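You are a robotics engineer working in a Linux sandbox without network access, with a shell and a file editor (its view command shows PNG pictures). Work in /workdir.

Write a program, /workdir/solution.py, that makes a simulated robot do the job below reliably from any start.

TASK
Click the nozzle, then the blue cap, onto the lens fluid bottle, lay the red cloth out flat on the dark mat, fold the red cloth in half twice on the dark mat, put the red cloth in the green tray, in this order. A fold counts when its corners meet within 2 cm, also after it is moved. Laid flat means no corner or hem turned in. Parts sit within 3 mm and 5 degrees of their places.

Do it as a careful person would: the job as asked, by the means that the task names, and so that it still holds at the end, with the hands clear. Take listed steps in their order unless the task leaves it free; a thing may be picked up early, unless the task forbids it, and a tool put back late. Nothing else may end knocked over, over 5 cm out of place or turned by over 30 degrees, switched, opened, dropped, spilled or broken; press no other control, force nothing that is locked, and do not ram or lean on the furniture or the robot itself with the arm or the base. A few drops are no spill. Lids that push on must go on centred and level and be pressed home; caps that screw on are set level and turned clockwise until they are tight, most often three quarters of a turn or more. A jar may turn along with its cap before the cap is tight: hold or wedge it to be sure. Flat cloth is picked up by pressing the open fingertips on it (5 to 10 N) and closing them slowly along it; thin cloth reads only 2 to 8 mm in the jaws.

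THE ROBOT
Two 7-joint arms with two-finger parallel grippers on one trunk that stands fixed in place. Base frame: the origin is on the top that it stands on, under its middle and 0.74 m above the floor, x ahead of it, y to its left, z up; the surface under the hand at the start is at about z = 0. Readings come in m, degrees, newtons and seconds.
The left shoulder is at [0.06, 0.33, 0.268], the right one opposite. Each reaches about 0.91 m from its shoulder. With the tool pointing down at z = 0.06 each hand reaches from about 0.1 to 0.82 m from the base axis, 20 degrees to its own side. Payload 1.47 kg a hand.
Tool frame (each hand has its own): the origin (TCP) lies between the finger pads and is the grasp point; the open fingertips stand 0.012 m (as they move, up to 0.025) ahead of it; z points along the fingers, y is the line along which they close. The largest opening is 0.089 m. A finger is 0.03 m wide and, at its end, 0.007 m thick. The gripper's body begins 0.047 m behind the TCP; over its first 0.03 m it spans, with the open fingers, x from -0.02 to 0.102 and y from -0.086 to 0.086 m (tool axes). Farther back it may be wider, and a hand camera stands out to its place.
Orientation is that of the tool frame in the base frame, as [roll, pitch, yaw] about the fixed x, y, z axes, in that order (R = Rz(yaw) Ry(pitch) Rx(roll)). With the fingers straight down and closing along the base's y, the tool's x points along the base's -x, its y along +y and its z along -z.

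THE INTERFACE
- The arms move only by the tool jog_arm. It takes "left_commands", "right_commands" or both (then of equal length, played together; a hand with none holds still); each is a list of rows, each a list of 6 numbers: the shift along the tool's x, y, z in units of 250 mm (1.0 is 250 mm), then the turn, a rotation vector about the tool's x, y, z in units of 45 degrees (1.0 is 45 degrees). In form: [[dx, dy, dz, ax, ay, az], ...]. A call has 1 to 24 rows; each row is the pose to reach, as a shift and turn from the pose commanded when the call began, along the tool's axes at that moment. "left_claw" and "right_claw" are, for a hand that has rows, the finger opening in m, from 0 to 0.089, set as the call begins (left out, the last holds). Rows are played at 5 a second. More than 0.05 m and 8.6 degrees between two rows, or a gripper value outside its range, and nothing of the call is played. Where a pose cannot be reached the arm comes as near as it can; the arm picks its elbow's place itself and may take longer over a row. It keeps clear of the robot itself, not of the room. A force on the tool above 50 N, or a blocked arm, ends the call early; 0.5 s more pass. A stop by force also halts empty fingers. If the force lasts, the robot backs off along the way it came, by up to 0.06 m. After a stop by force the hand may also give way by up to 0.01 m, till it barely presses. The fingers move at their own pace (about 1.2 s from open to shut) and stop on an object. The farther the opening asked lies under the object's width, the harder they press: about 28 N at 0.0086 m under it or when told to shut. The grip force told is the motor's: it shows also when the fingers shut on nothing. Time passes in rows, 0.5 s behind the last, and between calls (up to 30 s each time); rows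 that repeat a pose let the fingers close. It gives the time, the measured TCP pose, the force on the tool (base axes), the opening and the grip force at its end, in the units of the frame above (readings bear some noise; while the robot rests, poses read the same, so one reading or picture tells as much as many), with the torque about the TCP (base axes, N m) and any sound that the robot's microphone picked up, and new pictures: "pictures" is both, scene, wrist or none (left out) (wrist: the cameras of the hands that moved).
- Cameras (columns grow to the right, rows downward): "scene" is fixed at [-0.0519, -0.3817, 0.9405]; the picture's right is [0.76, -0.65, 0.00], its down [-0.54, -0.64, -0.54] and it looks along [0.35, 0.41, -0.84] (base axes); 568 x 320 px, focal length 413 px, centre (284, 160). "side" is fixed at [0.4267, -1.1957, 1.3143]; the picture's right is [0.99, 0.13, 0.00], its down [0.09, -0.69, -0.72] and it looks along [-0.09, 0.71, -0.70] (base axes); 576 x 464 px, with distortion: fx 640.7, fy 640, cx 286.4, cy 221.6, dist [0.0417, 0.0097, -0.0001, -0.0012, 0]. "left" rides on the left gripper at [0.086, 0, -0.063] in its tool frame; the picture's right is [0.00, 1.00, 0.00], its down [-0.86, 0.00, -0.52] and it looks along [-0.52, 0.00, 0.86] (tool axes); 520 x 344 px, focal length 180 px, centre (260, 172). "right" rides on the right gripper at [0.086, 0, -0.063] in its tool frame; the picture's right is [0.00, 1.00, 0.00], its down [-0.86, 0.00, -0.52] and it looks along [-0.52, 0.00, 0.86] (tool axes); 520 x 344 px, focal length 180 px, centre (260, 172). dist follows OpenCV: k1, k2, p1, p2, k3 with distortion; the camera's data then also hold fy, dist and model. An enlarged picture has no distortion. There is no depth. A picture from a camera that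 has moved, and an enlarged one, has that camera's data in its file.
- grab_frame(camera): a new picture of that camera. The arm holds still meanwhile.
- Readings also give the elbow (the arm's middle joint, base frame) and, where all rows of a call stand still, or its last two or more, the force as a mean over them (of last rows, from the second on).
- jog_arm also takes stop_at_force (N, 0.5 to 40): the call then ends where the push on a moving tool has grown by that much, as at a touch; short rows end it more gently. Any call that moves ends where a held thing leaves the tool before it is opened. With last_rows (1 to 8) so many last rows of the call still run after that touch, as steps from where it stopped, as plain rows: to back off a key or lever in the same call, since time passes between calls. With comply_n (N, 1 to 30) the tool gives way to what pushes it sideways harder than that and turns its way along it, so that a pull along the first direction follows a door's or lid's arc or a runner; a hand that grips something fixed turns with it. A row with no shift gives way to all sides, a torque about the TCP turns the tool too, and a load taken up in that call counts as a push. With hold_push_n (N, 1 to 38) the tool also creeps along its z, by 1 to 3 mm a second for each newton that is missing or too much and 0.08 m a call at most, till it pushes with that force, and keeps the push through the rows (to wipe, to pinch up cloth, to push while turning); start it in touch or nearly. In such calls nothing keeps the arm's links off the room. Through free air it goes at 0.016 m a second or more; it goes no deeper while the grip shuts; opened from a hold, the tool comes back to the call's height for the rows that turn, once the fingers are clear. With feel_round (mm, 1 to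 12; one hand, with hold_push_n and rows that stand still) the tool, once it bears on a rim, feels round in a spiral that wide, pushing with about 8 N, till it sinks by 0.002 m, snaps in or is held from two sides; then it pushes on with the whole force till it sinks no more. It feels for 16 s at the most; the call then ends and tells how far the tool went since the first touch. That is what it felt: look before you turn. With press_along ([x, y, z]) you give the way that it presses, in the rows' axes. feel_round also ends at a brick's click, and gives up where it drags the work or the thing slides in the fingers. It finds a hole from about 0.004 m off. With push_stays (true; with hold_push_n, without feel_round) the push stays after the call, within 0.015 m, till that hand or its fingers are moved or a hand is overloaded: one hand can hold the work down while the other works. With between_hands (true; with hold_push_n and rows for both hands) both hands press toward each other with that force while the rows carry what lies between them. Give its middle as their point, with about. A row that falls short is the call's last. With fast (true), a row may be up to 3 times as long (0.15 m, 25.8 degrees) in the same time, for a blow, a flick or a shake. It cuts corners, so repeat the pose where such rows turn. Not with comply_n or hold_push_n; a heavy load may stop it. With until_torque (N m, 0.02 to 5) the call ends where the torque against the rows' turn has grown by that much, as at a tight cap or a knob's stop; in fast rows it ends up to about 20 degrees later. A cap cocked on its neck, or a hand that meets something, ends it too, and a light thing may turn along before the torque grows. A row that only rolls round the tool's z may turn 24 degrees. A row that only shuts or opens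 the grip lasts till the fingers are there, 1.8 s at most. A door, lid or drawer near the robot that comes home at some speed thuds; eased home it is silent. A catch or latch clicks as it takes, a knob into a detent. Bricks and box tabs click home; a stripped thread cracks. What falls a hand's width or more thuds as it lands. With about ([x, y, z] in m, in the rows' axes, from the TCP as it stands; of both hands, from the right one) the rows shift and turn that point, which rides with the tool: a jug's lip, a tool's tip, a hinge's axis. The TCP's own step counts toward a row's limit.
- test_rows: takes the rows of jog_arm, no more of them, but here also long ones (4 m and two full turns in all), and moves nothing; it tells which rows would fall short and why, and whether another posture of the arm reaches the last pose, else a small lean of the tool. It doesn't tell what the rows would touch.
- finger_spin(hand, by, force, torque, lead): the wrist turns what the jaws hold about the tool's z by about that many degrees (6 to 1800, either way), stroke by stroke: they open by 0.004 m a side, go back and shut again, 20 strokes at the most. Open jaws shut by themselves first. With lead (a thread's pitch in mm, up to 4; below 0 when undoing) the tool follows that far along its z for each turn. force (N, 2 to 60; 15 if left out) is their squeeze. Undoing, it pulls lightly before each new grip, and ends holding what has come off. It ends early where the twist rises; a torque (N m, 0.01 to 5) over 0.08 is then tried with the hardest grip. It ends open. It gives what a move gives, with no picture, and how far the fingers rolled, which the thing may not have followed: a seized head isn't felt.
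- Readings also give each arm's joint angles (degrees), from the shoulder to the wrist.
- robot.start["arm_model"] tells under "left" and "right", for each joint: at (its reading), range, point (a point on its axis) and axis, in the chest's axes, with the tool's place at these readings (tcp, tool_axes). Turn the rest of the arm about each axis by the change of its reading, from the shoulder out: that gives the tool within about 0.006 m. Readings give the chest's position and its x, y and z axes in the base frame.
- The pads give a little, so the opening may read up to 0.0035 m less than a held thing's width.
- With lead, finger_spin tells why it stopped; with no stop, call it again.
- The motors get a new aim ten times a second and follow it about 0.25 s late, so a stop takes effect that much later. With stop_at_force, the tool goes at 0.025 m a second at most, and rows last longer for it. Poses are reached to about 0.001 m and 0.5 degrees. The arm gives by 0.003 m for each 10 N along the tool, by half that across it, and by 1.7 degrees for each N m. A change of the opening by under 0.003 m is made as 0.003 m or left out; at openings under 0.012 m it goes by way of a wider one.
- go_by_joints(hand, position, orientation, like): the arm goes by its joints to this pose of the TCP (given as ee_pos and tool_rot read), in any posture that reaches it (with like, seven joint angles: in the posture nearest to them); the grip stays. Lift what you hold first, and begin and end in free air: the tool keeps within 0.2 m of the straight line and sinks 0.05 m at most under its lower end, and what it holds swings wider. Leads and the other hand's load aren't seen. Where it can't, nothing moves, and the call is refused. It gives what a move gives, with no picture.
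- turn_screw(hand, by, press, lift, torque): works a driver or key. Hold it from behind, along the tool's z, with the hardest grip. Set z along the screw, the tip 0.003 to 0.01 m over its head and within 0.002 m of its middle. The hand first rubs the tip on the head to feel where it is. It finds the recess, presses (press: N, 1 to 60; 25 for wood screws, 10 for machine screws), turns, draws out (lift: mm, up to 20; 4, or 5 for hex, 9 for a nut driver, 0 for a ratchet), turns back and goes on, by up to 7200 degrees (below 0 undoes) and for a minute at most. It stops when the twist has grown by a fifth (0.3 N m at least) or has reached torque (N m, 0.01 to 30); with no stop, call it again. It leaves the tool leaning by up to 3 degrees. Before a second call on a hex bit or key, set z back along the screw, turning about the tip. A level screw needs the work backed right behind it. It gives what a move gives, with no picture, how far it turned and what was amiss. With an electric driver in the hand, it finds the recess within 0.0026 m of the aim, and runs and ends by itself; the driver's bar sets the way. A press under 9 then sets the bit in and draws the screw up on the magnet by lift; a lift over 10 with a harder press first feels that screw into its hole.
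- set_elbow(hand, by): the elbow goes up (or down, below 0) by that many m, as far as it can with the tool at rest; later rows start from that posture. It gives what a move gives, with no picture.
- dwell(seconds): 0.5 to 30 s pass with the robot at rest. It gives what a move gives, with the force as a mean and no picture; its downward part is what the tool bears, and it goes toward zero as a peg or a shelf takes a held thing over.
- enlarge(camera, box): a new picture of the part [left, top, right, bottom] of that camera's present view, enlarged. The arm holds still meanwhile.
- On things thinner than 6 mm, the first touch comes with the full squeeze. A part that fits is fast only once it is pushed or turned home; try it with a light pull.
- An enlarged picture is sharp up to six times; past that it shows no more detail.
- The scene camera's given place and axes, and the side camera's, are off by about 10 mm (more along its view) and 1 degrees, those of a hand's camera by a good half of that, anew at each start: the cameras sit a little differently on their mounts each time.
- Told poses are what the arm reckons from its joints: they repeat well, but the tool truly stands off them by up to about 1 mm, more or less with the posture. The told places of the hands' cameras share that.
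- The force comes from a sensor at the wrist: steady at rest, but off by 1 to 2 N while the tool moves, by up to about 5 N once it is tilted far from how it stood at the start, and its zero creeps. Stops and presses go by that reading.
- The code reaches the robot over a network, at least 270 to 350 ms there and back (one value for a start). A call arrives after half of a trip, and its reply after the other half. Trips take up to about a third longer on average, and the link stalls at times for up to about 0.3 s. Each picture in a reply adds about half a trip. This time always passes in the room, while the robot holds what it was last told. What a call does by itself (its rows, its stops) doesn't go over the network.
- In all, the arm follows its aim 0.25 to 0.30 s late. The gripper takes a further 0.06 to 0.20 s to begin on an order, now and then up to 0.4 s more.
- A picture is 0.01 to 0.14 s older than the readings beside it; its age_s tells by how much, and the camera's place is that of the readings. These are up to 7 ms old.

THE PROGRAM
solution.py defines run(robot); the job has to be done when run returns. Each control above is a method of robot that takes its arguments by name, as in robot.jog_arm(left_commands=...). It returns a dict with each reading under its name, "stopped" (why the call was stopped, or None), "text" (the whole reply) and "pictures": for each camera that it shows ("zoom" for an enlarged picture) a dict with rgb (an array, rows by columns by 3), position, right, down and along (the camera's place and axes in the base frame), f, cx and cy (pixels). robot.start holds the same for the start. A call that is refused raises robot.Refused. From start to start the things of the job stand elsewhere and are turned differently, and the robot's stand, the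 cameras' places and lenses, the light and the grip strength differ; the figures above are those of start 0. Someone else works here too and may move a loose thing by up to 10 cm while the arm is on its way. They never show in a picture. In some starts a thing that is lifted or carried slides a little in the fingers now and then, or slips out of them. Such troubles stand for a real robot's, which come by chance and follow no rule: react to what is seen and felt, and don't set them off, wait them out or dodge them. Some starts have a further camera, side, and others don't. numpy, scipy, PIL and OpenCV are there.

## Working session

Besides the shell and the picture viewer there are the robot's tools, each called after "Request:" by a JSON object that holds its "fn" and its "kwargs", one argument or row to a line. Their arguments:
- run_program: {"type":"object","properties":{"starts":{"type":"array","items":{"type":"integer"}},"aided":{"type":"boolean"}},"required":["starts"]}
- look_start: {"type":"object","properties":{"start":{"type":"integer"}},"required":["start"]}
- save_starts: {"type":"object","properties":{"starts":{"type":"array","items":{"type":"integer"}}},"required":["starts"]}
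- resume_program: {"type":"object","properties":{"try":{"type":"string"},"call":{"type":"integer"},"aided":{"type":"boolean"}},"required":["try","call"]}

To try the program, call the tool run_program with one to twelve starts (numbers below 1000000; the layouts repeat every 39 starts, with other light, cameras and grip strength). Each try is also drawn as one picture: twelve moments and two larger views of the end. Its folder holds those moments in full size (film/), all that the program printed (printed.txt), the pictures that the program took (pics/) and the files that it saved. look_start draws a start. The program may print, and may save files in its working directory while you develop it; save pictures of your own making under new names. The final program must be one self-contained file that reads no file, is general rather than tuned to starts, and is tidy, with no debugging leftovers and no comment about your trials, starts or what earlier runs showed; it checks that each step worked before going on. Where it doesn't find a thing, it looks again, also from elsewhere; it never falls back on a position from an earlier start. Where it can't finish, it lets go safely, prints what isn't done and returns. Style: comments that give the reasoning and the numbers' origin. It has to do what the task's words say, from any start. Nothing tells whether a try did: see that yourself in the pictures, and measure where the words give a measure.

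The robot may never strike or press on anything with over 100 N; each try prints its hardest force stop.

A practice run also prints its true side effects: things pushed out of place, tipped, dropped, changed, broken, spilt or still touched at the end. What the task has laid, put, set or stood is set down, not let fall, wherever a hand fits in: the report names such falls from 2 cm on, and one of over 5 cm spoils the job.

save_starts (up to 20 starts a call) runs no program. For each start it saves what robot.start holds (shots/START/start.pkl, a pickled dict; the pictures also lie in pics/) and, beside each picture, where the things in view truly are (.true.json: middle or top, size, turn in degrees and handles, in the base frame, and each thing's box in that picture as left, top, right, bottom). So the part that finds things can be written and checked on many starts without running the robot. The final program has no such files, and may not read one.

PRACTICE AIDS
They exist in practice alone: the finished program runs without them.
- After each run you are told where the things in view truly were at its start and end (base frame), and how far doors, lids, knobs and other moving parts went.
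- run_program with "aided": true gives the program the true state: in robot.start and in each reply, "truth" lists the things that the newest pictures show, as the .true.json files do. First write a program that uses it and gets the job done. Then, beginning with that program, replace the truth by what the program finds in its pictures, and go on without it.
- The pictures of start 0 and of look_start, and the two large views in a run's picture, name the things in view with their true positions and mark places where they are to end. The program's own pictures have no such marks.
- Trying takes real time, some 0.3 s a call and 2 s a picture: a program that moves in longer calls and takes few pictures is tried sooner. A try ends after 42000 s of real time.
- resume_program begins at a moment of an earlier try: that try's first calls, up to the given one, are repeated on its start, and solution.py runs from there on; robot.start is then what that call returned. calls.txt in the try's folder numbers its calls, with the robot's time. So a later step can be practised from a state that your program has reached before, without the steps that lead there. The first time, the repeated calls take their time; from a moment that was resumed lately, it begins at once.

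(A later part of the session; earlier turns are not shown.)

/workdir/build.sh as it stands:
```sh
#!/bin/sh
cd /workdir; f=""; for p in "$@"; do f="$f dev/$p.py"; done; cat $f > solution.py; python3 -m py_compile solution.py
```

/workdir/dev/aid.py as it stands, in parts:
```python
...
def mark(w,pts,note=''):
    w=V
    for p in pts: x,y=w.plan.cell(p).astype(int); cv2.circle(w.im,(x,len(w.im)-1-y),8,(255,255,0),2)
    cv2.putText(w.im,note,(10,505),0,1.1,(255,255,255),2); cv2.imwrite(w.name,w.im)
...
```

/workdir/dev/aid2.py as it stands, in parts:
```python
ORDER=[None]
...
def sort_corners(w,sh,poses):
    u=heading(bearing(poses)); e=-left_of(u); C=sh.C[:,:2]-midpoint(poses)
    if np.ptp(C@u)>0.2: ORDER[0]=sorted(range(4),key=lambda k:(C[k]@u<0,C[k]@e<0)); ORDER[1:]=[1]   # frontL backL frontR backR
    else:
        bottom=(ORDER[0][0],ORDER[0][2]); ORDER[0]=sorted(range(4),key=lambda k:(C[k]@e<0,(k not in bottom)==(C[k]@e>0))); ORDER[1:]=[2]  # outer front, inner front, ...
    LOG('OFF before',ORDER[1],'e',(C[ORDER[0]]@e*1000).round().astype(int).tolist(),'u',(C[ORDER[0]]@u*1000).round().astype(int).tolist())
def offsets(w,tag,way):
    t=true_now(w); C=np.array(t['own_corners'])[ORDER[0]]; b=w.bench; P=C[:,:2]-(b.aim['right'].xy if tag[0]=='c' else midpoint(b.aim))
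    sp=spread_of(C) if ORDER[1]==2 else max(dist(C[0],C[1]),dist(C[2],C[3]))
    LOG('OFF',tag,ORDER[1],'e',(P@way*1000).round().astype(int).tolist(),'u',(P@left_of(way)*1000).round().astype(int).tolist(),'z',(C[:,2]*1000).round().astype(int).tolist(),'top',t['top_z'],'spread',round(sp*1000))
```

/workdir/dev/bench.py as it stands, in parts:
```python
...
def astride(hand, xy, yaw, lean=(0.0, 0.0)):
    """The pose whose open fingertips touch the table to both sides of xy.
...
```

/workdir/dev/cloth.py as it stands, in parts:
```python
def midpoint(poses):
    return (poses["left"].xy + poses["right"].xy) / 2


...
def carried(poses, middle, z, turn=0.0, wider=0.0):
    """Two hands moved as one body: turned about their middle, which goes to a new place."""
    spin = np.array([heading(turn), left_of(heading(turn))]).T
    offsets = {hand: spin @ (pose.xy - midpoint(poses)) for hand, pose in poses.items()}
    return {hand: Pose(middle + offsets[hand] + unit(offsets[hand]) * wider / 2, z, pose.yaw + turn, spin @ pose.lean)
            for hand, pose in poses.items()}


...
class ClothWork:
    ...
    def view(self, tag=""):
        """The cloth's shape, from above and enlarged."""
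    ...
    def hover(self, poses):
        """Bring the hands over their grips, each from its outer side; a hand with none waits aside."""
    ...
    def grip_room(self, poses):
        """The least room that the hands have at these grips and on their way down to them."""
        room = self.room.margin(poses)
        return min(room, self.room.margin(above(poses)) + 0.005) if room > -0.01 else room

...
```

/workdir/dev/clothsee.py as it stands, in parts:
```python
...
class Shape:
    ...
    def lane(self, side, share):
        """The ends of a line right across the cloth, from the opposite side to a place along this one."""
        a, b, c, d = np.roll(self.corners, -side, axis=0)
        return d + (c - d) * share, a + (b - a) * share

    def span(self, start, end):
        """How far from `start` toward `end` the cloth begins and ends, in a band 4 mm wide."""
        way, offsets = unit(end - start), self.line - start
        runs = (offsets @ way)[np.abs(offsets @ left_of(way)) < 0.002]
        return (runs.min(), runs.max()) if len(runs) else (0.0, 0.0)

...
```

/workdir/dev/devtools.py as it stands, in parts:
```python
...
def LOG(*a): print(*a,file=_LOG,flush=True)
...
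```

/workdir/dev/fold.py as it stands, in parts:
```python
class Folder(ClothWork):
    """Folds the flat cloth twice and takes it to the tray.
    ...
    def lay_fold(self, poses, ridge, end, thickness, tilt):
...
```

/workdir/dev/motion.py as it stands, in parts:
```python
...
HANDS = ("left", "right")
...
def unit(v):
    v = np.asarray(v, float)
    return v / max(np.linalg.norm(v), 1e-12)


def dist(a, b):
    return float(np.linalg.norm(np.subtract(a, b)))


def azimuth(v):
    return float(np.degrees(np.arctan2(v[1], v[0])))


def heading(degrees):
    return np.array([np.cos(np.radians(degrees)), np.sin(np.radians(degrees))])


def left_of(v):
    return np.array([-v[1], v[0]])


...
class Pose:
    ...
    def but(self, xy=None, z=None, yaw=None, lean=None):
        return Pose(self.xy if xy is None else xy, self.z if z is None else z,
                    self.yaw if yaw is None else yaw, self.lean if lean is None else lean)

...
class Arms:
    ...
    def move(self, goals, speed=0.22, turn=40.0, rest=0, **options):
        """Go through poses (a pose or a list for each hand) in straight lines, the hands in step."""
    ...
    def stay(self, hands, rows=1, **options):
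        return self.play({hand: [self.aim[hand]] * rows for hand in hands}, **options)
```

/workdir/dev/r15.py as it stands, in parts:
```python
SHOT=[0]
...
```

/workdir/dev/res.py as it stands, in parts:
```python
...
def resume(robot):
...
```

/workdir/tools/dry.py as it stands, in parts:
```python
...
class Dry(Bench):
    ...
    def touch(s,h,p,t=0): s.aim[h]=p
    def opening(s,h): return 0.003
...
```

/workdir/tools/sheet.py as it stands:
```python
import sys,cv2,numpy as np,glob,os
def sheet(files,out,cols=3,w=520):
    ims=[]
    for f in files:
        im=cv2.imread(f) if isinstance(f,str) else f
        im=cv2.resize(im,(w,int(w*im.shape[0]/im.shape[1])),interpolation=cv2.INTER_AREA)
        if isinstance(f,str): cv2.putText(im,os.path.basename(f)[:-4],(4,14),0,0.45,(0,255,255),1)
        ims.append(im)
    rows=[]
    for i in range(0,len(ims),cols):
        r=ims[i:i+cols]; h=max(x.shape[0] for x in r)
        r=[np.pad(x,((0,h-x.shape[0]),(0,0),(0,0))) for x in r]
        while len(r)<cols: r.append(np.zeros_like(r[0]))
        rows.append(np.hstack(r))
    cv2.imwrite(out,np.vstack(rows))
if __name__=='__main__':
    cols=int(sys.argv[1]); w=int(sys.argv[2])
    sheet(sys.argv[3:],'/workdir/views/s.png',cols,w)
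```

```bash
cd /workdir && ls runs/023_start157 | head -20 && sed -n '156,160p' runs/023_start157/calls.txt && grep -n "LOOK" runs/023_start157/log.txt | cut -c1-200 | head -12; cat dev/r10.py; ls runs | awk -F_ '{print $1}' | uniq -c | tail -20
```

```text
calib.pkl
calls.txt
data.pkl
film
film.png
log.txt
pics
printed.txt
s_06_hung.jpg
s_07_B.jpg
s_07_hung.jpg
s_08_edge.jpg
s_08_in.jpg
solution.py
v_01flat.jpg
v_02flat.jpg
v_03flat.jpg
v_04flat.jpg
v_05flat.jpg
v_06flat.jpg
156 355.7 s go_by_joints
157 356.0 s grab_frame
158 356.5 s enlarge
159 359.4 s go_by_joints
160 363.8 s go_by_joints
12:LOOK 1 flat call 18 t 38.4 area 0.283 open 0.29 top 0.045 sides [ 98. 202. 101. 229.] miss [10. -5. -0. 19.] d [54, 177, 142, 221, 198, 236] [(None, 114), (None, 154), (3, 99), (None, 172), (None, 
28:LOOK 2 flat call 34 t 75.8 area 0.440 open 0.44 top 0.037 sides [167. 337. 167. 337.] miss [72. 18. 58. 40.] d [188, 119, 248, 251, 83, 348] [(None, 82), (None, 36), (None, 139), (0, 79), (None, 74
49:LOOK 3 flat call 53 t 119.1 area 0.572 open 0.57 top 0.023 sides [289. 256. 289. 256.] miss [ 17.  21.   1. 143.] d [162, 233, 277, 239, 101, 373] [(None, 71), (None, 142), (None, 100), (1, 92), (2
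72:LOOK 4 flat call 74 t 170.9 area 0.777 open 0.76 top 0.03 sides [233. 255. 236. 294.] miss [ 5. -3.  0. -0.] d [255, 239, 250, 293, 375, 357] [(3, 86), (0, 87), (None, 151), (None, 97), (1, 83), (N
95:LOOK 5 flat call 95 t 219.1 area 0.974 open 0.94 top 0.012 sides [281. 286. 283. 294.] miss [3. 2. 3. 3.] d [281, 286, 284, 292, 402, 406] [(3, 97), (0, 99), (1, 94), (2, 96)]
121:LOOK 6 flat call 120 t 272.9 area 1.002 open 0.96 top 0.007 sides [289. 287. 288. 290.] miss [ 0.  2.  0. -0.] d [291, 289, 294, 293, 412, 413] [(3, 98), (0, 93), (1, 95), (2, 93)]
168:LOOK 7 strip call 158 t 355.7 area 0.505 open 0.5 top 0.018 sides [142. 300. 146. 288.] miss [-2.  7.  4. -0.] d [12, 292, 4, 298, 300, 290] [(None, 89), (None, 85), (1, 98), (2, 87)]
217:LOOK 8 packet call 199 t 442.1 area 0.283 open 0.28 top 0.04 sides [130. 212. 153. 158.] miss [10.  8. 32.  6.] d [96, 33, 126, 74, 129, 100] [(None, 80), (None, 118), (None, 133), (0, 55), (None,
242:LOOK 9 tray call 220 t 486.5 area 0.187 open 0.23 top 0.042 sides [102. 106. 150. 139.] miss [ 8. -6.  4.  7.] d [104, 38, 134, 76, 141, 100] [(None, 31), (None, 75), (None, 120), (None, 136), (0,
RESUME='023'; CALLS={'157':158,'47':209,'83':171}
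def rel(C,e,P): return 'e',((C[:,:2]-P)@e*1000).round(),'u',((C[:,:2]-P)@left_of(e)*1000).round(),'z',(C[:,2]*1000).round()
def tip_length(op): return float(np.interp(op,(0.02,0.04,0.05,0.061,0.071,0.08,0.089),(0.025,0.024,0.0226,0.0206,0.0182,0.0153,0.012)))
def pinch2(w,poses,op,push,draw,lift,steps=4,shots=True):
    b=w.bench; hands=list(poses)
    b.move({h:p.but(z=0.042) for h,p in poses.items()},claw=op,rest=1)
    for h,p in poses.items(): b.touch(h,p)
    b.stay(hands,3,hold_push_n=push)
    for width in np.linspace(op,op-draw,steps+1)[1:]:
        b.move({h:p.but(z=b.aim[h].z) for h,p in poses.items()},rest=1,hold_push_n=push,claw=width)
    if shots: own(w,'tent')
    z={h:b.aim[h].z for h in hands}
    b.move({h:p.but(z=z[h]+lift+0.00022*push) for h,p in poses.items()},speed=0.05,rest=1)
    b.stay(hands,claw=0.0); LOG('Z',[(z[h].round(4),b.measured(h).z.round(4)) for h in hands])
    b.shift(hands,up=0.015,speed=0.1,rest=1)
    LOG('PINCH',[(h,b.opening(h),b.reading[h+'_grasp_force']) for h in hands]); return w.holding(hands)
def run(robot):
    b=resume(robot); w=ClothWork(b); sh=w.view(tag='strip'); C0=sh.C
    shut,free,u=w.strip_grips(sh,heading(35)); ridge=azimuth(u); e=-left_of(u); P=(shut+free)/2
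    op,push,draw,lift=V.pick('op',(0.07,0.078)),V.pick('push',(7,11)),V.pick('draw',(0.032,0.04)),V.pick('lift',(0.005,0.008))
    poses={'left':by_fingertips('left',shut-u*0.015,ridge,-u*8),'right':by_fingertips('right',free+u*0.02,ridge+180,u*2)}
    order=np.argsort(C0[:,:2]@e); LOG('BEFORE',*rel(C0[order],e,P)); mark(w,[p.xy for p in poses.values()],'op%.0f F%d'%(op*1000,push))
    w.hover(poses); pinch2(w,poses,op,push,draw,lift); own(w,'shut')
    LOG('SHUT',*rel(truth(w,'shut')[order],e,P))
    b.move(carried(poses,midpoint(poses),0.085),speed=0.08,rest=1); LOG('LIFTED',*rel(truth(w,'lift')[order],e,P)); own(w,'lift',zoom=False)
    end=midpoint(poses)+e*0.10; hang,lay=w.fold_path(poses,ridge,end)
    b.move(by_hand(hang+lay[:1]),speed=0.1,turn=25,rest=3); LOG('HUNG',*rel(truth(w,'hung',shot=True)[order],e,P))
    b.move(by_hand(lay[1:]),speed=0.12,rest=1); LOG('LAID',*rel(truth(w,'laid')[order],e,P)); own(w,'laid',zoom=False)
    at=lambda before,z:carried(lay[-1],end-e*before,z)
    b.stay(HANDS,2,claw=0.025); b.move(by_hand([at(-0.02,0.04),at(-0.025,CLEAR)]),speed=0.08)
    sh=w.view(tag='packet'); LOG('PACKET',*rel(sh.C[order],e,P),'spread %.0f'%(1000*spread_of(sh.C))); pickle.dump(DATA,open('data.pkl','wb'))
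    print(V.now)
    for l in open('log.txt'):
        if l.startswith(('PINCH','BEFORE','SHUT','LIFTED','PACKET')): print(l.strip()[:150])
      1 020
      1 021
     12 022
     12 023
      1 024
      1 025
      1 026
      1 027
      1 028
      1 029
      1 030
      1 031
      1 032
     12 033
     12 034
     12 035
     12 036
     12 037
      1 038
     12 039
```

```bash
cd /workdir && cat > dev/r16.py <<'EOF'
RESUME='023_start157'; CALLS={'157':158}
def pop():
    L=[l for l in open('/workdir/queue.txt') if l.strip()]; open('/workdir/queue.txt','w').writelines(L[1:]); return eval('dict(%s)'%L[0]),L[0].strip()
def shot(w,tag,hands=('right',),box=(175,150,345,262)):
    for h in hands:
        im=w.bench.robot.enlarge(camera=h,box=list(box))['pictures']['zoom']['rgb']
        SHOT[0]+=1; cv2.imwrite(f'o_{SHOT[0]:02d}{tag}_{h[0]}.jpg',im[:,:,::-1])
def close_under(b,poses,gaps,push):
    for g in gaps: b.move({h:p.but(z=b.aim[h].z) for h,p in poses.items()},rest=1,hold_push_n=push,claw=float(g))
def steps(a,b,step=0.012): return np.linspace(a,b,int(np.ceil(abs(a-b)/step))+1)[1:]
def strip_poses(fo,sh,closed,de=0.0,inset=0.016):
    start,end=max((sh.lane(side,0.5) for side in range(4)),key=lambda lane:unit(lane[1]-lane[0])@closed)
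    across=unit(end-start); first,last=sh.span(start,end); start=start-left_of(across)*de; options=[]
    for lean in range(6):
        poses={"left":astride("left",start+across*(last-0.015),azimuth(across),-across*(4+4*lean)),"right":astride("right",start+across*(first+inset),azimuth(across)+180,across*(1+lean))}
        room=fo.grip_room(poses); options.append((min(room,0.008)-lean/1000,room,poses))
    return max(options,key=lambda o:o[0])[2],across
def trial(fo,poses,across,s):
    b=fo.bench; L,R={'left':poses['left']},{'right':poses['right']}; e=-left_of(across)
    fo.hover(poses); b.move({h:p.but(z=0.05) for h,p in poses.items()},claw={'left':s['opL'],'right':s['opR']},rest=1)
    for h in (HANDS if s.get('pin',1) else ['left']): b.touch(h,poses[h])
    if s.get('pin',1): b.stay(['right'],3,hold_push_n=s['F'])
    b.stay(['left'],3,hold_push_n=7); close_under(b,L,steps(s['opL'],0.0055,0.025),7); b.stay(['left'],claw=0.0); shot(fo,'L')
    a=b.aim['left']; b.move({'left':a.but(z=a.z+s['H'])},speed=0.05,stop_at_force=2.5); a=b.aim['left']
    if s['pull']: b.move({'left':a.but(xy=a.xy+across*0.015)},speed=0.01,stop_at_force=s['pull'])
    LOG('PULLED %.0f up %.0f'%(1000*dist(a.xy,b.aim['left'].xy),1000*(a.z-0.025)),'wL',b.opening('left')); shot(fo,'pull'); offsets(fo,'pulled',e)
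    if not s.get('pin',1): b.touch('right',poses['right'],0.03); b.stay(['right'],3,hold_push_n=s['F'])
    for g in steps(s['opR'],s['stop']):
        close_under(b,R,[g],s['F']); shot(fo,'g%.0f'%(g*1000))
    offsets(fo,'drawn',e)
    if s.get('lift'): b.move({'right':poses['right'].but(z=b.aim['right'].z+s['lift']+0.0008*s['F'])},speed=0.05,rest=1)
    b.stay(['right'],claw=0.0); shot(fo,'shut')
    b.move({h:p.but(z=0.05) for h,p in poses.items()},speed=0.06,rest=1); LOG('PINCH',[(b.opening(h),b.reading[h+'_grasp_force']) for h in HANDS]); shot(fo,'low')
def finish(fo,poses,across):
    b=fo.bench; b.move(carried(poses,midpoint(poses),0.085),speed=0.08,rest=1); offsets(fo,'tent',-left_of(across))
    fo.lay_fold(poses,azimuth(across),midpoint(poses)-left_of(across)*0.10,0.012,25)
def report(line):
    print(line)
    for l in open('log.txt'):
        if l.startswith(('PINCH','PULLED','OFF drawn','OFF hung','OFF released','EXC')): print(l.strip().replace(', ',',')[:130])
def run(robot):
    s,line=pop(); LOG('SPEC',line)
    try:
        b=resume(robot); fo=Folder(b); sh=fo.view('strip'); poses,across=strip_poses(fo,sh,heading(35),s.get('de',0)/1000,s.get('inset',16)/1000)
        C=sh.C; k=1 if C[[1,2],2].sum()<C[[0,3],2].sum() else 0; ORDER[0]=[1,0,2,3] if k else [0,1,3,2]; LOG('Z',C[:,2]); sort_corners(fo,sh,poses); mark(fo,[p.xy for p in poses.values()])
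        trial(fo,poses,across,s); finish(fo,poses,across)
    except Exception: LOG('EXC',traceback.format_exc()[-300:])
    report(line)
EOF
cat > queue.txt <<'EOF'
opL=.05,opR=.05,F=9,H=.02,pull=2,stop=.0055
opL=.05,opR=.04,F=9,H=.04,pull=2,stop=.0055
opL=.05,opR=.06,F=9,H=.03,pull=2,stop=.0055
EOF
./build.sh motion vision space clothsee things bench assemble cloth flatten fold devtools aid aid2 res r16
```

```text
(no output)
```

Request:
{"fn": "resume_program", "kwargs": {
  "try": "023_start157",
  "call": 158,
  "aided": true
}}

```text
start 157: the program ran to its end; ended at 419 s after 42 calls; force stops 0; side effects: none; picture: runs/040_start157/film.png
truly, at the start (base frame, m): lens fluid bottle middle [0.261, -0.082, 0.037], turned -107.0 degrees; white dropper nozzle middle [0.107, 0.08, 0.014], turned 165.0 degrees; blue dropper cap middle [0.266, -0.152, 0.01], turned 27.0 degrees; red cloth middle [0.202, -0.256, 0.014], its own corners [[0.13, -0.196, 0.002], [0.093, -0.235, 0.001], [0.185, -0.386, 0.001], [0.312, -0.322, 0.001]], 29% lying open; dark mat top [0.355, 0.23, 0.0], turned 90.0 degrees; cloth tray top [0.499, -0.165, 0.004], turned -78.0 degrees; green tray middle [0.499, -0.165, 0.011], turned -78.0 degrees
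truly, at the end (base frame, m): lens fluid bottle middle [0.261, -0.082, 0.037], turned -107.0 degrees; white dropper nozzle middle [0.107, 0.08, 0.014], turned 165.0 degrees; blue dropper cap middle [0.266, -0.152, 0.01], turned 27.0 degrees; red cloth middle [0.425, 0.155, 0.005], its own corners [[0.348, 0.223, 0.003], [0.329, 0.151, 0.011], [0.328, 0.165, 0.004], [0.345, 0.22, 0.002]], 29% lying open; dark mat top [0.355, 0.23, 0.0], turned 90.0 degrees; cloth tray top [0.499, -0.165, 0.004], turned -78.0 degrees; green tray middle [0.499, -0.165, 0.011], turned -78.0 degrees
opL=.05,opR=.05,F=9,H=.02,pull=2,stop=.0055
PULLED 11 up 19 wL 0.0036
OFF drawn 2 e [129,131,-119,-128] u [-72,-69,-76,-71] z [1,5,7,1] top 0.033 spread 259
PINCH [(0.0036,7.2),(0.0104,27.7)]
OFF hung 2 e [-5,2,-5,-24] u [-22,-66,-71,-19] z [1,28,48,1] top 0.179 spread 73
OFF released 2 e [-168,-132,-120,-168] u [-24,-70,-77,-20] z [2,4,11,3] top 0.03 spread 75
```

```bash
cd /workdir && cat queue.txt && grep -E "^(OFF|PINCH|PULLED|LOOK|Z )" runs/040_start157/log.txt | cut -c1-170 && python3 tools/sheet.py 5 360 runs/040_start157/v_01* runs/040_start157/o_*
```

```text
opL=.05,opR=.04,F=9,H=.04,pull=2,stop=.0055
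opL=.05,opR=.06,F=9,H=.03,pull=2,stop=.0055
LOOK 1 strip call 4 t 358.1 area 0.505 open 0.5 top 0.018 sides [142. 300. 146. 288.] miss [-1.  7.  3. -0.] d [12, 292, 4, 298, 300, 290] [(2, 89), (None, 90), (None, 86
Z [0.001 0.006 0.004 0.001]
OFF before 2 e [149, 151, -141, -149] u [-68, -70, -69, -61]
PULLED 11 up 19 wL 0.0036
OFF pulled 2 e [146, 148, -139, -147] u [-57, -55, -60, -54] z [1, 5, 7, 1] top 0.032 spread 295
OFF drawn 2 e [129, 131, -119, -128] u [-72, -69, -76, -71] z [1, 5, 7, 1] top 0.033 spread 259
PINCH [(0.0036, 7.2), (0.0104, 27.7)]
OFF tent 2 e [110, 111, -95, -114] u [-70, -68, -78, -67] z [1, 4, 6, 1] top 0.075 spread 224
OFF hung 2 e [-5, 2, -5, -24] u [-22, -66, -71, -19] z [1, 28, 48, 1] top 0.179 spread 73
OFF laid 2 e [-174, -139, -127, -175] u [-23, -70, -77, -20] z [3, 4, 12, 3] top 0.031 spread 75
OFF released 2 e [-168, -132, -120, -168] u [-24, -70, -77, -20] z [2, 4, 11, 3] top 0.03 spread 75
```

View /workdir/views/s.png

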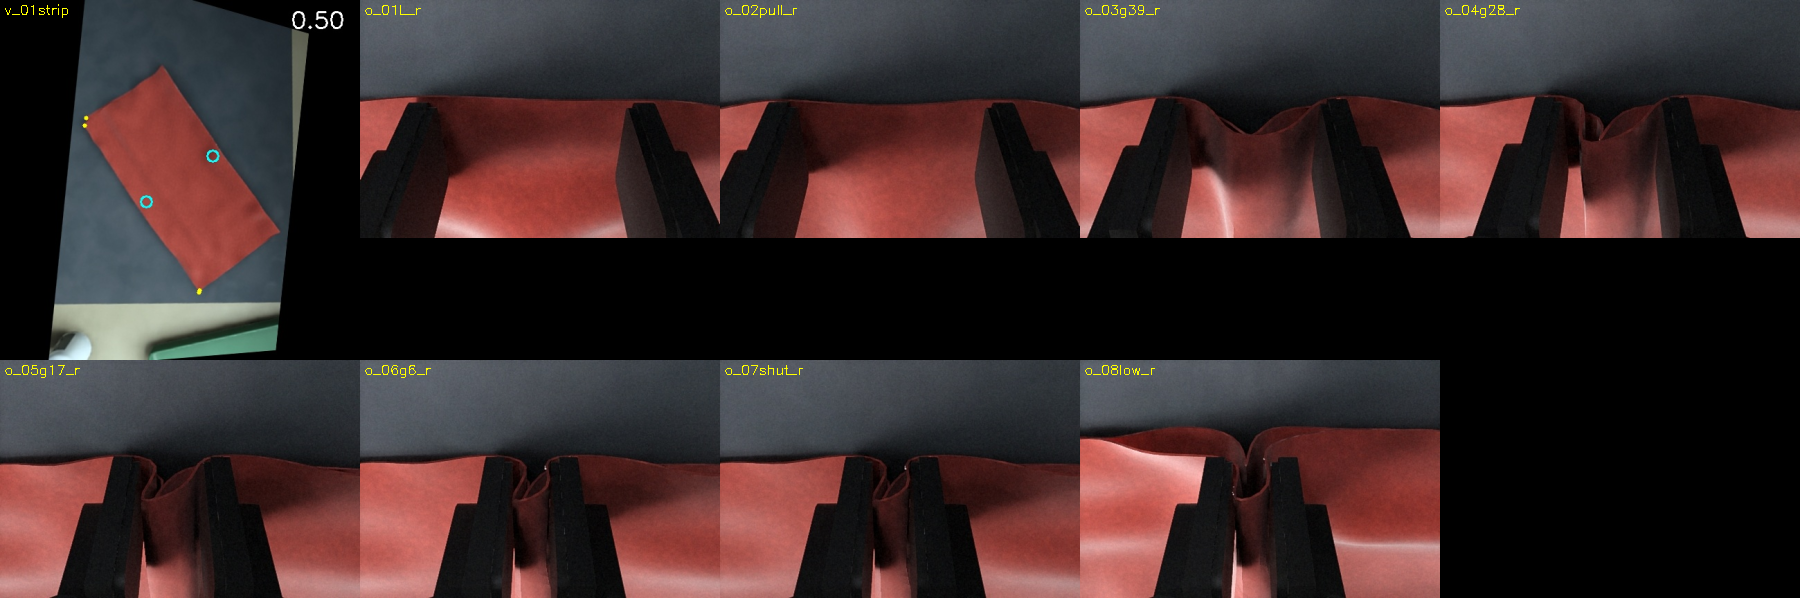

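```bash
cd /workdir; cat > queue.txt <<'EOF'
opL=.044,opR=.04,F=9,H=.02,pull=2,stop=.0055
opL=.044,opR=.034,F=9,H=.04,pull=2,stop=.0055
opL=.044,opR=.044,F=9,H=.04,pull=2,stop=.024,lift=.002
EOF
```

```text
(no output)
```

Request:
{"fn": "resume_program", "kwargs": {
  "try": "023_start157",
  "call": 158,
  "aided": true
}}

```text
start 157: the program ran to its end; ended at 419 s after 40 calls; force stops 0; side effects: none; picture: runs/041_start157/film.png
truly, at the start (base frame, m): lens fluid bottle middle [0.261, -0.082, 0.037], turned -107.0 degrees; white dropper nozzle middle [0.107, 0.08, 0.014], turned 165.0 degrees; blue dropper cap middle [0.266, -0.152, 0.01], turned 27.0 degrees; red cloth middle [0.202, -0.256, 0.014], its own corners [[0.13, -0.196, 0.002], [0.093, -0.235, 0.001], [0.185, -0.386, 0.001], [0.312, -0.322, 0.001]], 29% lying open; dark mat top [0.355, 0.23, 0.0], turned 90.0 degrees; cloth tray top [0.499, -0.165, 0.004], turned -78.0 degrees; green tray middle [0.499, -0.165, 0.011], turned -78.0 degrees
truly, at the end (base frame, m): lens fluid bottle middle [0.261, -0.082, 0.037], turned -107.0 degrees; white dropper nozzle middle [0.107, 0.08, 0.014], turned 165.0 degrees; blue dropper cap middle [0.266, -0.152, 0.01], turned 27.0 degrees; red cloth middle [0.424, 0.147, 0.004], its own corners [[0.326, 0.173, 0.002], [0.331, 0.171, 0.009], [0.328, 0.159, 0.001], [0.327, 0.166, 0.002]], 27% lying open; dark mat top [0.355, 0.23, 0.0], turned 90.0 degrees; cloth tray top [0.499, -0.165, 0.004], turned -78.0 degrees; green tray middle [0.499, -0.165, 0.011], turned -78.0 degrees
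opL=.044,opR=.04,F=9,H=.02,pull=2,stop=.0055
PULLED 6 up 19 wL 0.0029
OFF drawn 2 e [135,137,-125,-133] u [-63,-62,-67,-62] z [1,4,7,1] top 0.033 spread 270
PINCH [(0.0029,27.8),(0.0032,27.7)]
OFF hung 2 e [-4,-1,-17,-15] u [-70,-70,-64,-64] z [31,33,39,30] top 0.181 spread 18
OFF released 2 e [-133,-127,-135,-140] u [-70,-73,-64,-67] z [2,1,9,2] top 0.016 spread 15
```

Request:
{"fn": "resume_program", "kwargs": {
  "try": "023_start157",
  "call": 158,
  "aided": true
}}

```text
start 157: the program ran to its end; ended at 412 s after 40 calls; force stops 0; side effects: none; picture: runs/042_start157/film.png
truly, at the start (base frame, m): lens fluid bottle middle [0.261, -0.082, 0.037], turned -107.0 degrees; white dropper nozzle middle [0.107, 0.08, 0.014], turned 165.0 degrees; blue dropper cap middle [0.266, -0.152, 0.01], turned 27.0 degrees; red cloth middle [0.202, -0.256, 0.014], its own corners [[0.13, -0.196, 0.002], [0.093, -0.235, 0.001], [0.185, -0.386, 0.001], [0.312, -0.322, 0.001]], 29% lying open; dark mat top [0.355, 0.23, 0.0], turned 90.0 degrees; cloth tray top [0.499, -0.165, 0.004], turned -78.0 degrees; green tray middle [0.499, -0.165, 0.011], turned -78.0 degrees
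truly, at the end (base frame, m): lens fluid bottle middle [0.261, -0.082, 0.037], turned -107.0 degrees; white dropper nozzle middle [0.107, 0.08, 0.014], turned 165.0 degrees; blue dropper cap middle [0.266, -0.152, 0.01], turned 27.0 degrees; red cloth middle [0.443, 0.184, 0.01], its own corners [[0.373, 0.256, 0.009], [0.359, 0.235, 0.012], [0.389, 0.208, 0.001], [0.398, 0.225, 0.001]], 24% lying open; dark mat top [0.355, 0.23, 0.0], turned 90.0 degrees; cloth tray top [0.499, -0.165, 0.004], turned -78.0 degrees; green tray middle [0.499, -0.165, 0.011], turned -78.0 degrees
opL=.044,opR=.034,F=9,H=.04,pull=2,stop=.0055
PULLED 4 up 39 wL 0.0021
OFF drawn 2 e [145,141,-125,-142] u [-46,-50,-66,-49] z [1,4,7,1] top 0.049 spread 287
PINCH [(0.0021,28.3),(0.0,18.8)]
OFF hung 2 e [0,12,-53,-52] u [24,19,8,37] z [1,1,1,1] top 0.174 spread 67
OFF released 2 e [-142,-133,-172,-181] u [22,5,-4,19] z [1,1,12,9] top 0.035 spread 51
```

Request:
{"fn": "resume_program", "kwargs": {
  "try": "023_start157",
  "call": 158,
  "aided": true
}}

```text
start 157: the program ran to its end; ended at 417 s after 39 calls; force stops 0; side effects: none; picture: runs/043_start157/film.png
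truly, at the start (base frame, m): lens fluid bottle middle [0.261, -0.082, 0.037], turned -107.0 degrees; white dropper nozzle middle [0.107, 0.08, 0.014], turned 165.0 degrees; blue dropper cap middle [0.266, -0.152, 0.01], turned 27.0 degrees; red cloth middle [0.202, -0.256, 0.014], its own corners [[0.13, -0.196, 0.002], [0.093, -0.235, 0.001], [0.185, -0.386, 0.001], [0.312, -0.322, 0.001]], 29% lying open; dark mat top [0.355, 0.23, 0.0], turned 90.0 degrees; cloth tray top [0.499, -0.165, 0.004], turned -78.0 degrees; green tray middle [0.499, -0.165, 0.011], turned -78.0 degrees
truly, at the end (base frame, m): lens fluid bottle middle [0.261, -0.082, 0.037], turned -107.0 degrees; white dropper nozzle middle [0.107, 0.08, 0.014], turned 165.0 degrees; blue dropper cap middle [0.266, -0.152, 0.01], turned 27.0 degrees; red cloth middle [0.424, 0.149, 0.004], its own corners [[0.325, 0.172, 0.003], [0.331, 0.169, 0.008], [0.329, 0.157, 0.001], [0.329, 0.166, 0.002]], 26% lying open; dark mat top [0.355, 0.23, 0.0], turned 90.0 degrees; cloth tray top [0.499, -0.165, 0.004], turned -78.0 degrees; green tray middle [0.499, -0.165, 0.011], turned -78.0 degrees
opL=.044,opR=.044,F=9,H=.04,pull=2,stop=.024,lift=.002
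PULLED 6 up 40 wL 0.004
OFF drawn 2 e [137,140,-129,-137] u [-57,-55,-57,-50] z [1,5,7,1] top 0.052 spread 276
PINCH [(0.004,3.9),(0.0036,28.1)]
OFF hung 2 e [1,1,-6,-4] u [-63,-70,-59,-60] z [32,34,39,28] top 0.181 spread 14
OFF released 2 e [-132,-125,-134,-140] u [-68,-73,-65,-68] z [2,1,8,3] top 0.017 spread 16
```

```bash
cd /workdir && python3 tools/sheet.py 7 270 runs/041_start157/o_* runs/042_start157/o_* runs/043_start157/o_*
```

```text
(no output)
```

View /workdir/views/s.png

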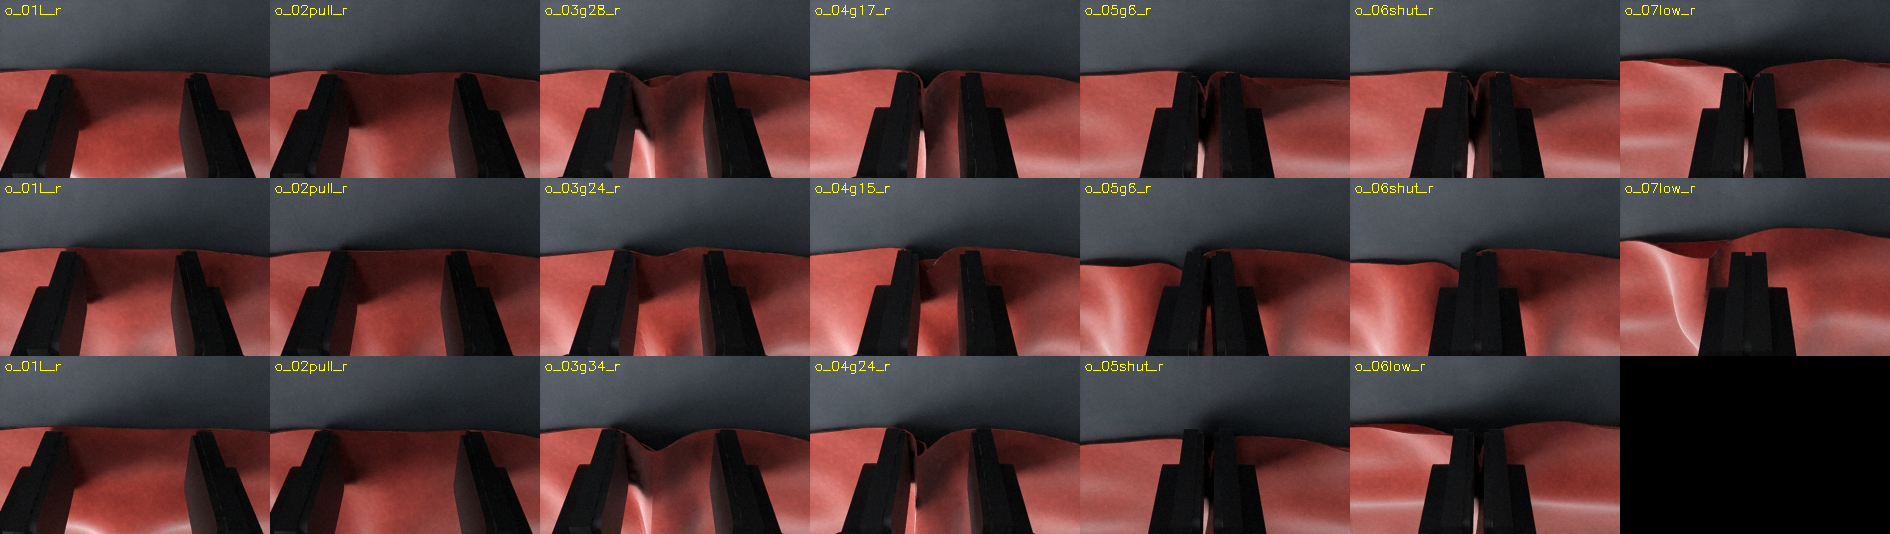

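```bash
cd /workdir; grep -v "^TRAY\|^CALIB" runs/039_start9/log.txt | sed -n '8,22p' | cut -c1-260; echo; grep -nE "SAW|CHECK|snap|left the tool|EXC|stopped" runs/037_start24/log.txt | cut -c1-220 | head -30; ls runs/039_start9/pics | tail -12
```

```text
  #13 go_by_joints t28.3 real27 {'hand': 'left'} | l n0 [0.3803, 0.1833, 0.3171] F[0.0, -0.3, -0.2] w0.0887 g0.0 J[20, -19, 11, 121, -9, 86, 122] 
  #15 go_by_joints t33.3 real33 {'hand': 'left'} | l n0 [0.2597, 0.4797, 0.2802] F[0.1, 0.1, 0.1] w0.0887 g0.1 J[-36, -47, -1, 146, -1, 80, -26] 
  #16 jog_arm t37.2 real37 {} | r n14 [0.8349, -0.25, 0.3327] F[-5.4, -0.9, -1.1] w0.0887 g0.0 J[8, 35, -2, 69, -1, 36, 7] stops so far: 1, the hardest at 86 N / stopped in row 14 (right hand): the force on the tool passed its limit at 86 N (the readings are f
  #18 jog_arm t39.4 real39 {} | r n3 [0.8022, -0.2498, 0.3387] F[-0.1, -0.5, 0.0] w0.0887 g0.1 J[8, 36, -2, 60, 0, 56, 6] stops so far: 1, the hardest at 86 N
  #20 go_by_joints t41.6 real42 {'hand': 'right'} | r n0 [0.7521, -0.2167, 0.3371] F[-0.2, -0.3, 0.1] w0.0887 g0.1 J[18, 51, -18, 28, 5, 90, 38] stops so far: 1, the hardest at 86 N
  #22 go_by_joints t44.8 real46 {'hand': 'right'} | r n0 [0.5163, -0.1343, 0.337] F[-0.3, -0.5, -0.1] w0.0887 g0.0 J[11, -9, 10, 113, 4, 61, -10] stops so far: 1, the hardest at 86 N
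  #24 go_by_joints t47.9 real49 {'hand': 'right'} | r n0 [0.6675, -0.3249, 0.3369] F[0.0, -0.6, 0.0] w0.0887 g0.1 J[6, 15, -4, 85, -5, 67, 26] stops so far: 1, the hardest at 86 N
  #26 go_by_joints t51.2 real53 {'hand': 'right'} | r n0 [0.3301, -0.2693, 0.2998] F[0.1, -0.3, 0.0] w0.0887 g0.1 J[12, -40, 0, 140, 0, 81, 12] stops so far: 1, the hardest at 86 N
  #27 jog_arm t55.1 real57 {} | l n16 [0.6903, 0.2013, 0.3288] F[0.2, 0.8, 1.1] w0.0887 g0.1 J[-8, 16, 21, 89, 2, 54, -23] stops so far: 2, the hardest at 86 N / stopped in row 14 (left hand): the force on the tool passed its limit at 77 N (the readings are fr
  #29 go_by_joints t58.0 real60 {'hand': 'left'} | l n0 [0.2591, 0.4802, 0.2798] F[0.0, 0.0, 0.1] w0.0887 g0.0 J[-35, -47, -1, 146, -1, 80, -26] stops so far: 2, the hardest at 86 N
  #30 go_by_joints t61.0 real63 {'hand': 'right'} | r n0 [0.709, -0.2867, 0.3366] F[0.0, 0.1, -0.1] w0.0887 g0.1 J[16, 41, -16, 43, -4, 93, 76] stops so far: 2, the hardest at 86 N
  #32 go_by_joints t64.4 real66 {'hand': 'right'} | r n0 [0.3294, -0.2701, 0.2998] F[-0.3, -0.5, -0.2] w0.0887 g0.1 J[12, -40, 0, 140, 0, 81, 12] stops so far: 2, the hardest at 86 N
  #33 jog_arm t68.3 real70 {} | l n16 [0.6802, 0.1795, 0.3261] F[0.2, 0.6, 0.3] w0.0887 g0.1 J[-11, 16, 28, 90, -9, 53, 7] stops so far: 3, the hardest at 115 N / stopped in row 14 (left hand): the force on the tool passed its limit at 115 N (the readings are 
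  #35 go_by_joints t71.0 real72 {'hand': 'left'} | l n0 [0.2594, 0.4795, 0.28] F[0.0, -0.2, 0.1] w0.0887 g0.0 J[-35, -47, -1, 146, -1, 80, -26] stops so far: 3, the hardest at 115 N
  #36 go_by_joints t73.1 real75 {'hand': 'right'} | r n0 [0.6683, -0.3262, 0.336] F[0.1, -0.5, -0.8] w0.0887 g0.1 J[5, 15, -3, 84, -6, 67, 26] stops so far: 3, the hardest at 115 N

15:SAW 0 bottle find z0.36 share 0.95 0.50 err [-0.2  0.3  0. ] axis 0 0 true 0
17:SAW 1 blue cap find z0.36 share 1.00 0.55 err [0.2 1.  0. ] axis 0 0 true 0
20:SAW 2 nozzle find z0.36 share 0.92 0.49 err [-0.1  0.9  0. ] axis 0 0 true 0
25:SAW 3 nozzle find z0.19 share 0.91 0.50 err [0.7 1.2 0. ] axis 0 0 true 0
27:SAW 4 nozzle find z0.19 share 0.91 0.50 err [0.5 1.4 0. ] axis 0 0 true 0
31:SAW 5 nozzle held z0.09 share 0.99 0.49 err [-1.2  0.8 -2.3] axis 0 0 true 0
34:SAW 6 bottle find z0.21 share 0.85 0.46 err [-0.   1.2  0. ] axis 0 0 true 0
36:SAW 7 bottle find z0.21 share 0.85 0.47 err [-0.3  1.1  0. ] axis 0 0 true 0
37:SAW 8 nozzle held z0.21 share 1.00 0.52 err [-0.6  0.8 -3. ] axis 0 0 true 0
40:  #53 jog_arm t85.4 real91 {'stop_at_force': 3} | r n11 [0.2476, -0.057, 0.1035] F[0.1, 0.1, 1.2] w0.0267 g28.1 J[28, -16, 29, 155, 12, 40, -9] stopped in row 10 (right hand): the force on the tool changed by as much 
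41:CHECK bears 0.0005 snaps 0 B [ 0.246 -0.057] 0 ([1.0, -1.0, 88.0], 0) ([-154.0, -24.0, 10.0], 0)
56:CHECK pushed snaps 0 B [ 0.246 -0.058] 0 ([0.0, -1.0, 84.0], 6) ([-154.0, -23.0, 10.0], 0)
61:SAW 9 bottle find z0.22 share 0.77 0.41 err [0.6 1.2 0. ] axis 0 0 true 0
63:SAW 10 bottle find z0.22 share 0.77 0.41 err [0.7 1.1 0. ] axis 0 0 true 0
67:  #82 jog_arm t119.5 real124 {'stop_at_force': 3} | r n11 [0.2464, -0.0571, 0.1082] F[-0.7, -0.1, 0.6] w0.0208 g0.1 J[28, -18, 28, 155, 13, 41, -10] stopped in row 10 (right hand): the force on the tool changed by as 
68:CHECK top 0.0046 snaps 0 B [ 0.246 -0.058] 0 ([0.0, -1.0, 84.0], 6) ([-154.0, -23.0, 10.0], 0)
81:CHECK pressed 0.0044 snaps 0 B [ 0.245 -0.059] 0 ([0.0, 0.0, 84.0], 2) ([-153.0, -22.0, 10.0], 0)
86:SAW 11 bottle find z0.22 share 0.77 0.42 err [0.6 0.9 0. ] axis 0 0 true 0
88:SAW 12 bottle find z0.22 share 0.77 0.42 err [0. 1. 0.] axis 0 0 true 0
92:  #109 jog_arm t151.5 real155 {'stop_at_force': 3} | r n11 [0.2448, -0.0587, 0.1077] F[0.1, 0.1, -0.1] w0.0211 g0.1 J[29, -18, 28, 155, 13, 41, -10] stopped in row 9 (right hand): the force on the tool changed by as m
93:CHECK top 0.0041 snaps 0 B [ 0.245 -0.059] 0 ([0.0, 0.0, 84.0], 1) ([-153.0, -22.0, 10.0], 0)
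108:CHECK pressed 0.0038 snaps 0 B [ 0.244 -0.059] 0 ([0.0, 0.0, 84.0], 1) ([-152.0, -22.0, 10.0], 0)
113:SAW 13 bottle find z0.22 share 0.80 0.42 err [0.6 0.7 0. ] axis 0 0 true 0
115:SAW 14 bottle find z0.22 share 0.80 0.42 err [0.5 0.6 0. ] axis 0 0 true 0
119:  #138 jog_arm t185.5 real191 {'stop_at_force': 3} | r n11 [0.2443, -0.0578, 0.1074] F[-0.7, -0.2, 0.7] w0.0211 g0.0 J[29, -17, 28, 155, 12, 41, -9] stopped in row 10 (right hand): the force on the tool changed by as
120:CHECK top 0.0038 snaps 0 B [ 0.244 -0.059] 0 ([0.0, 0.0, 84.0], 0) ([-152.0, -22.0, 10.0], 0)
135:CHECK pressed 0.0037 snaps 0 B [ 0.243 -0.06 ] 1 ([0.0, 1.0, 84.0], 0) ([-151.0, -21.0, 10.0], 0)
143:  #162 jog_arm t218.7 real233 {'stop_at_force': 6} | r n3 [0.3227, -0.1669, 0.1026] F[-1.0, 0.6, 0.3] w0.0267 g27.9 J[22, -20, 10, 159, 6, 40, -34] stopped in row 2 (right hand): the force on the tool changed by as m
148:SAW 15 bottle find z0.36 share 0.11 0.10 err [-78.6 121.9   0. ] axis 0 0 true 0
149:SAW 16 bottle find z0.36 share 0.83 0.45 err [-0.9  0.4  0. ] axis 0 0 true 0
043_right.json
043_right.png
048_left.json
048_left.png
052_right.json
052_right.png
057_left.json
057_left.png
061_right.json
061_right.png
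066_left.json
066_left.png
```

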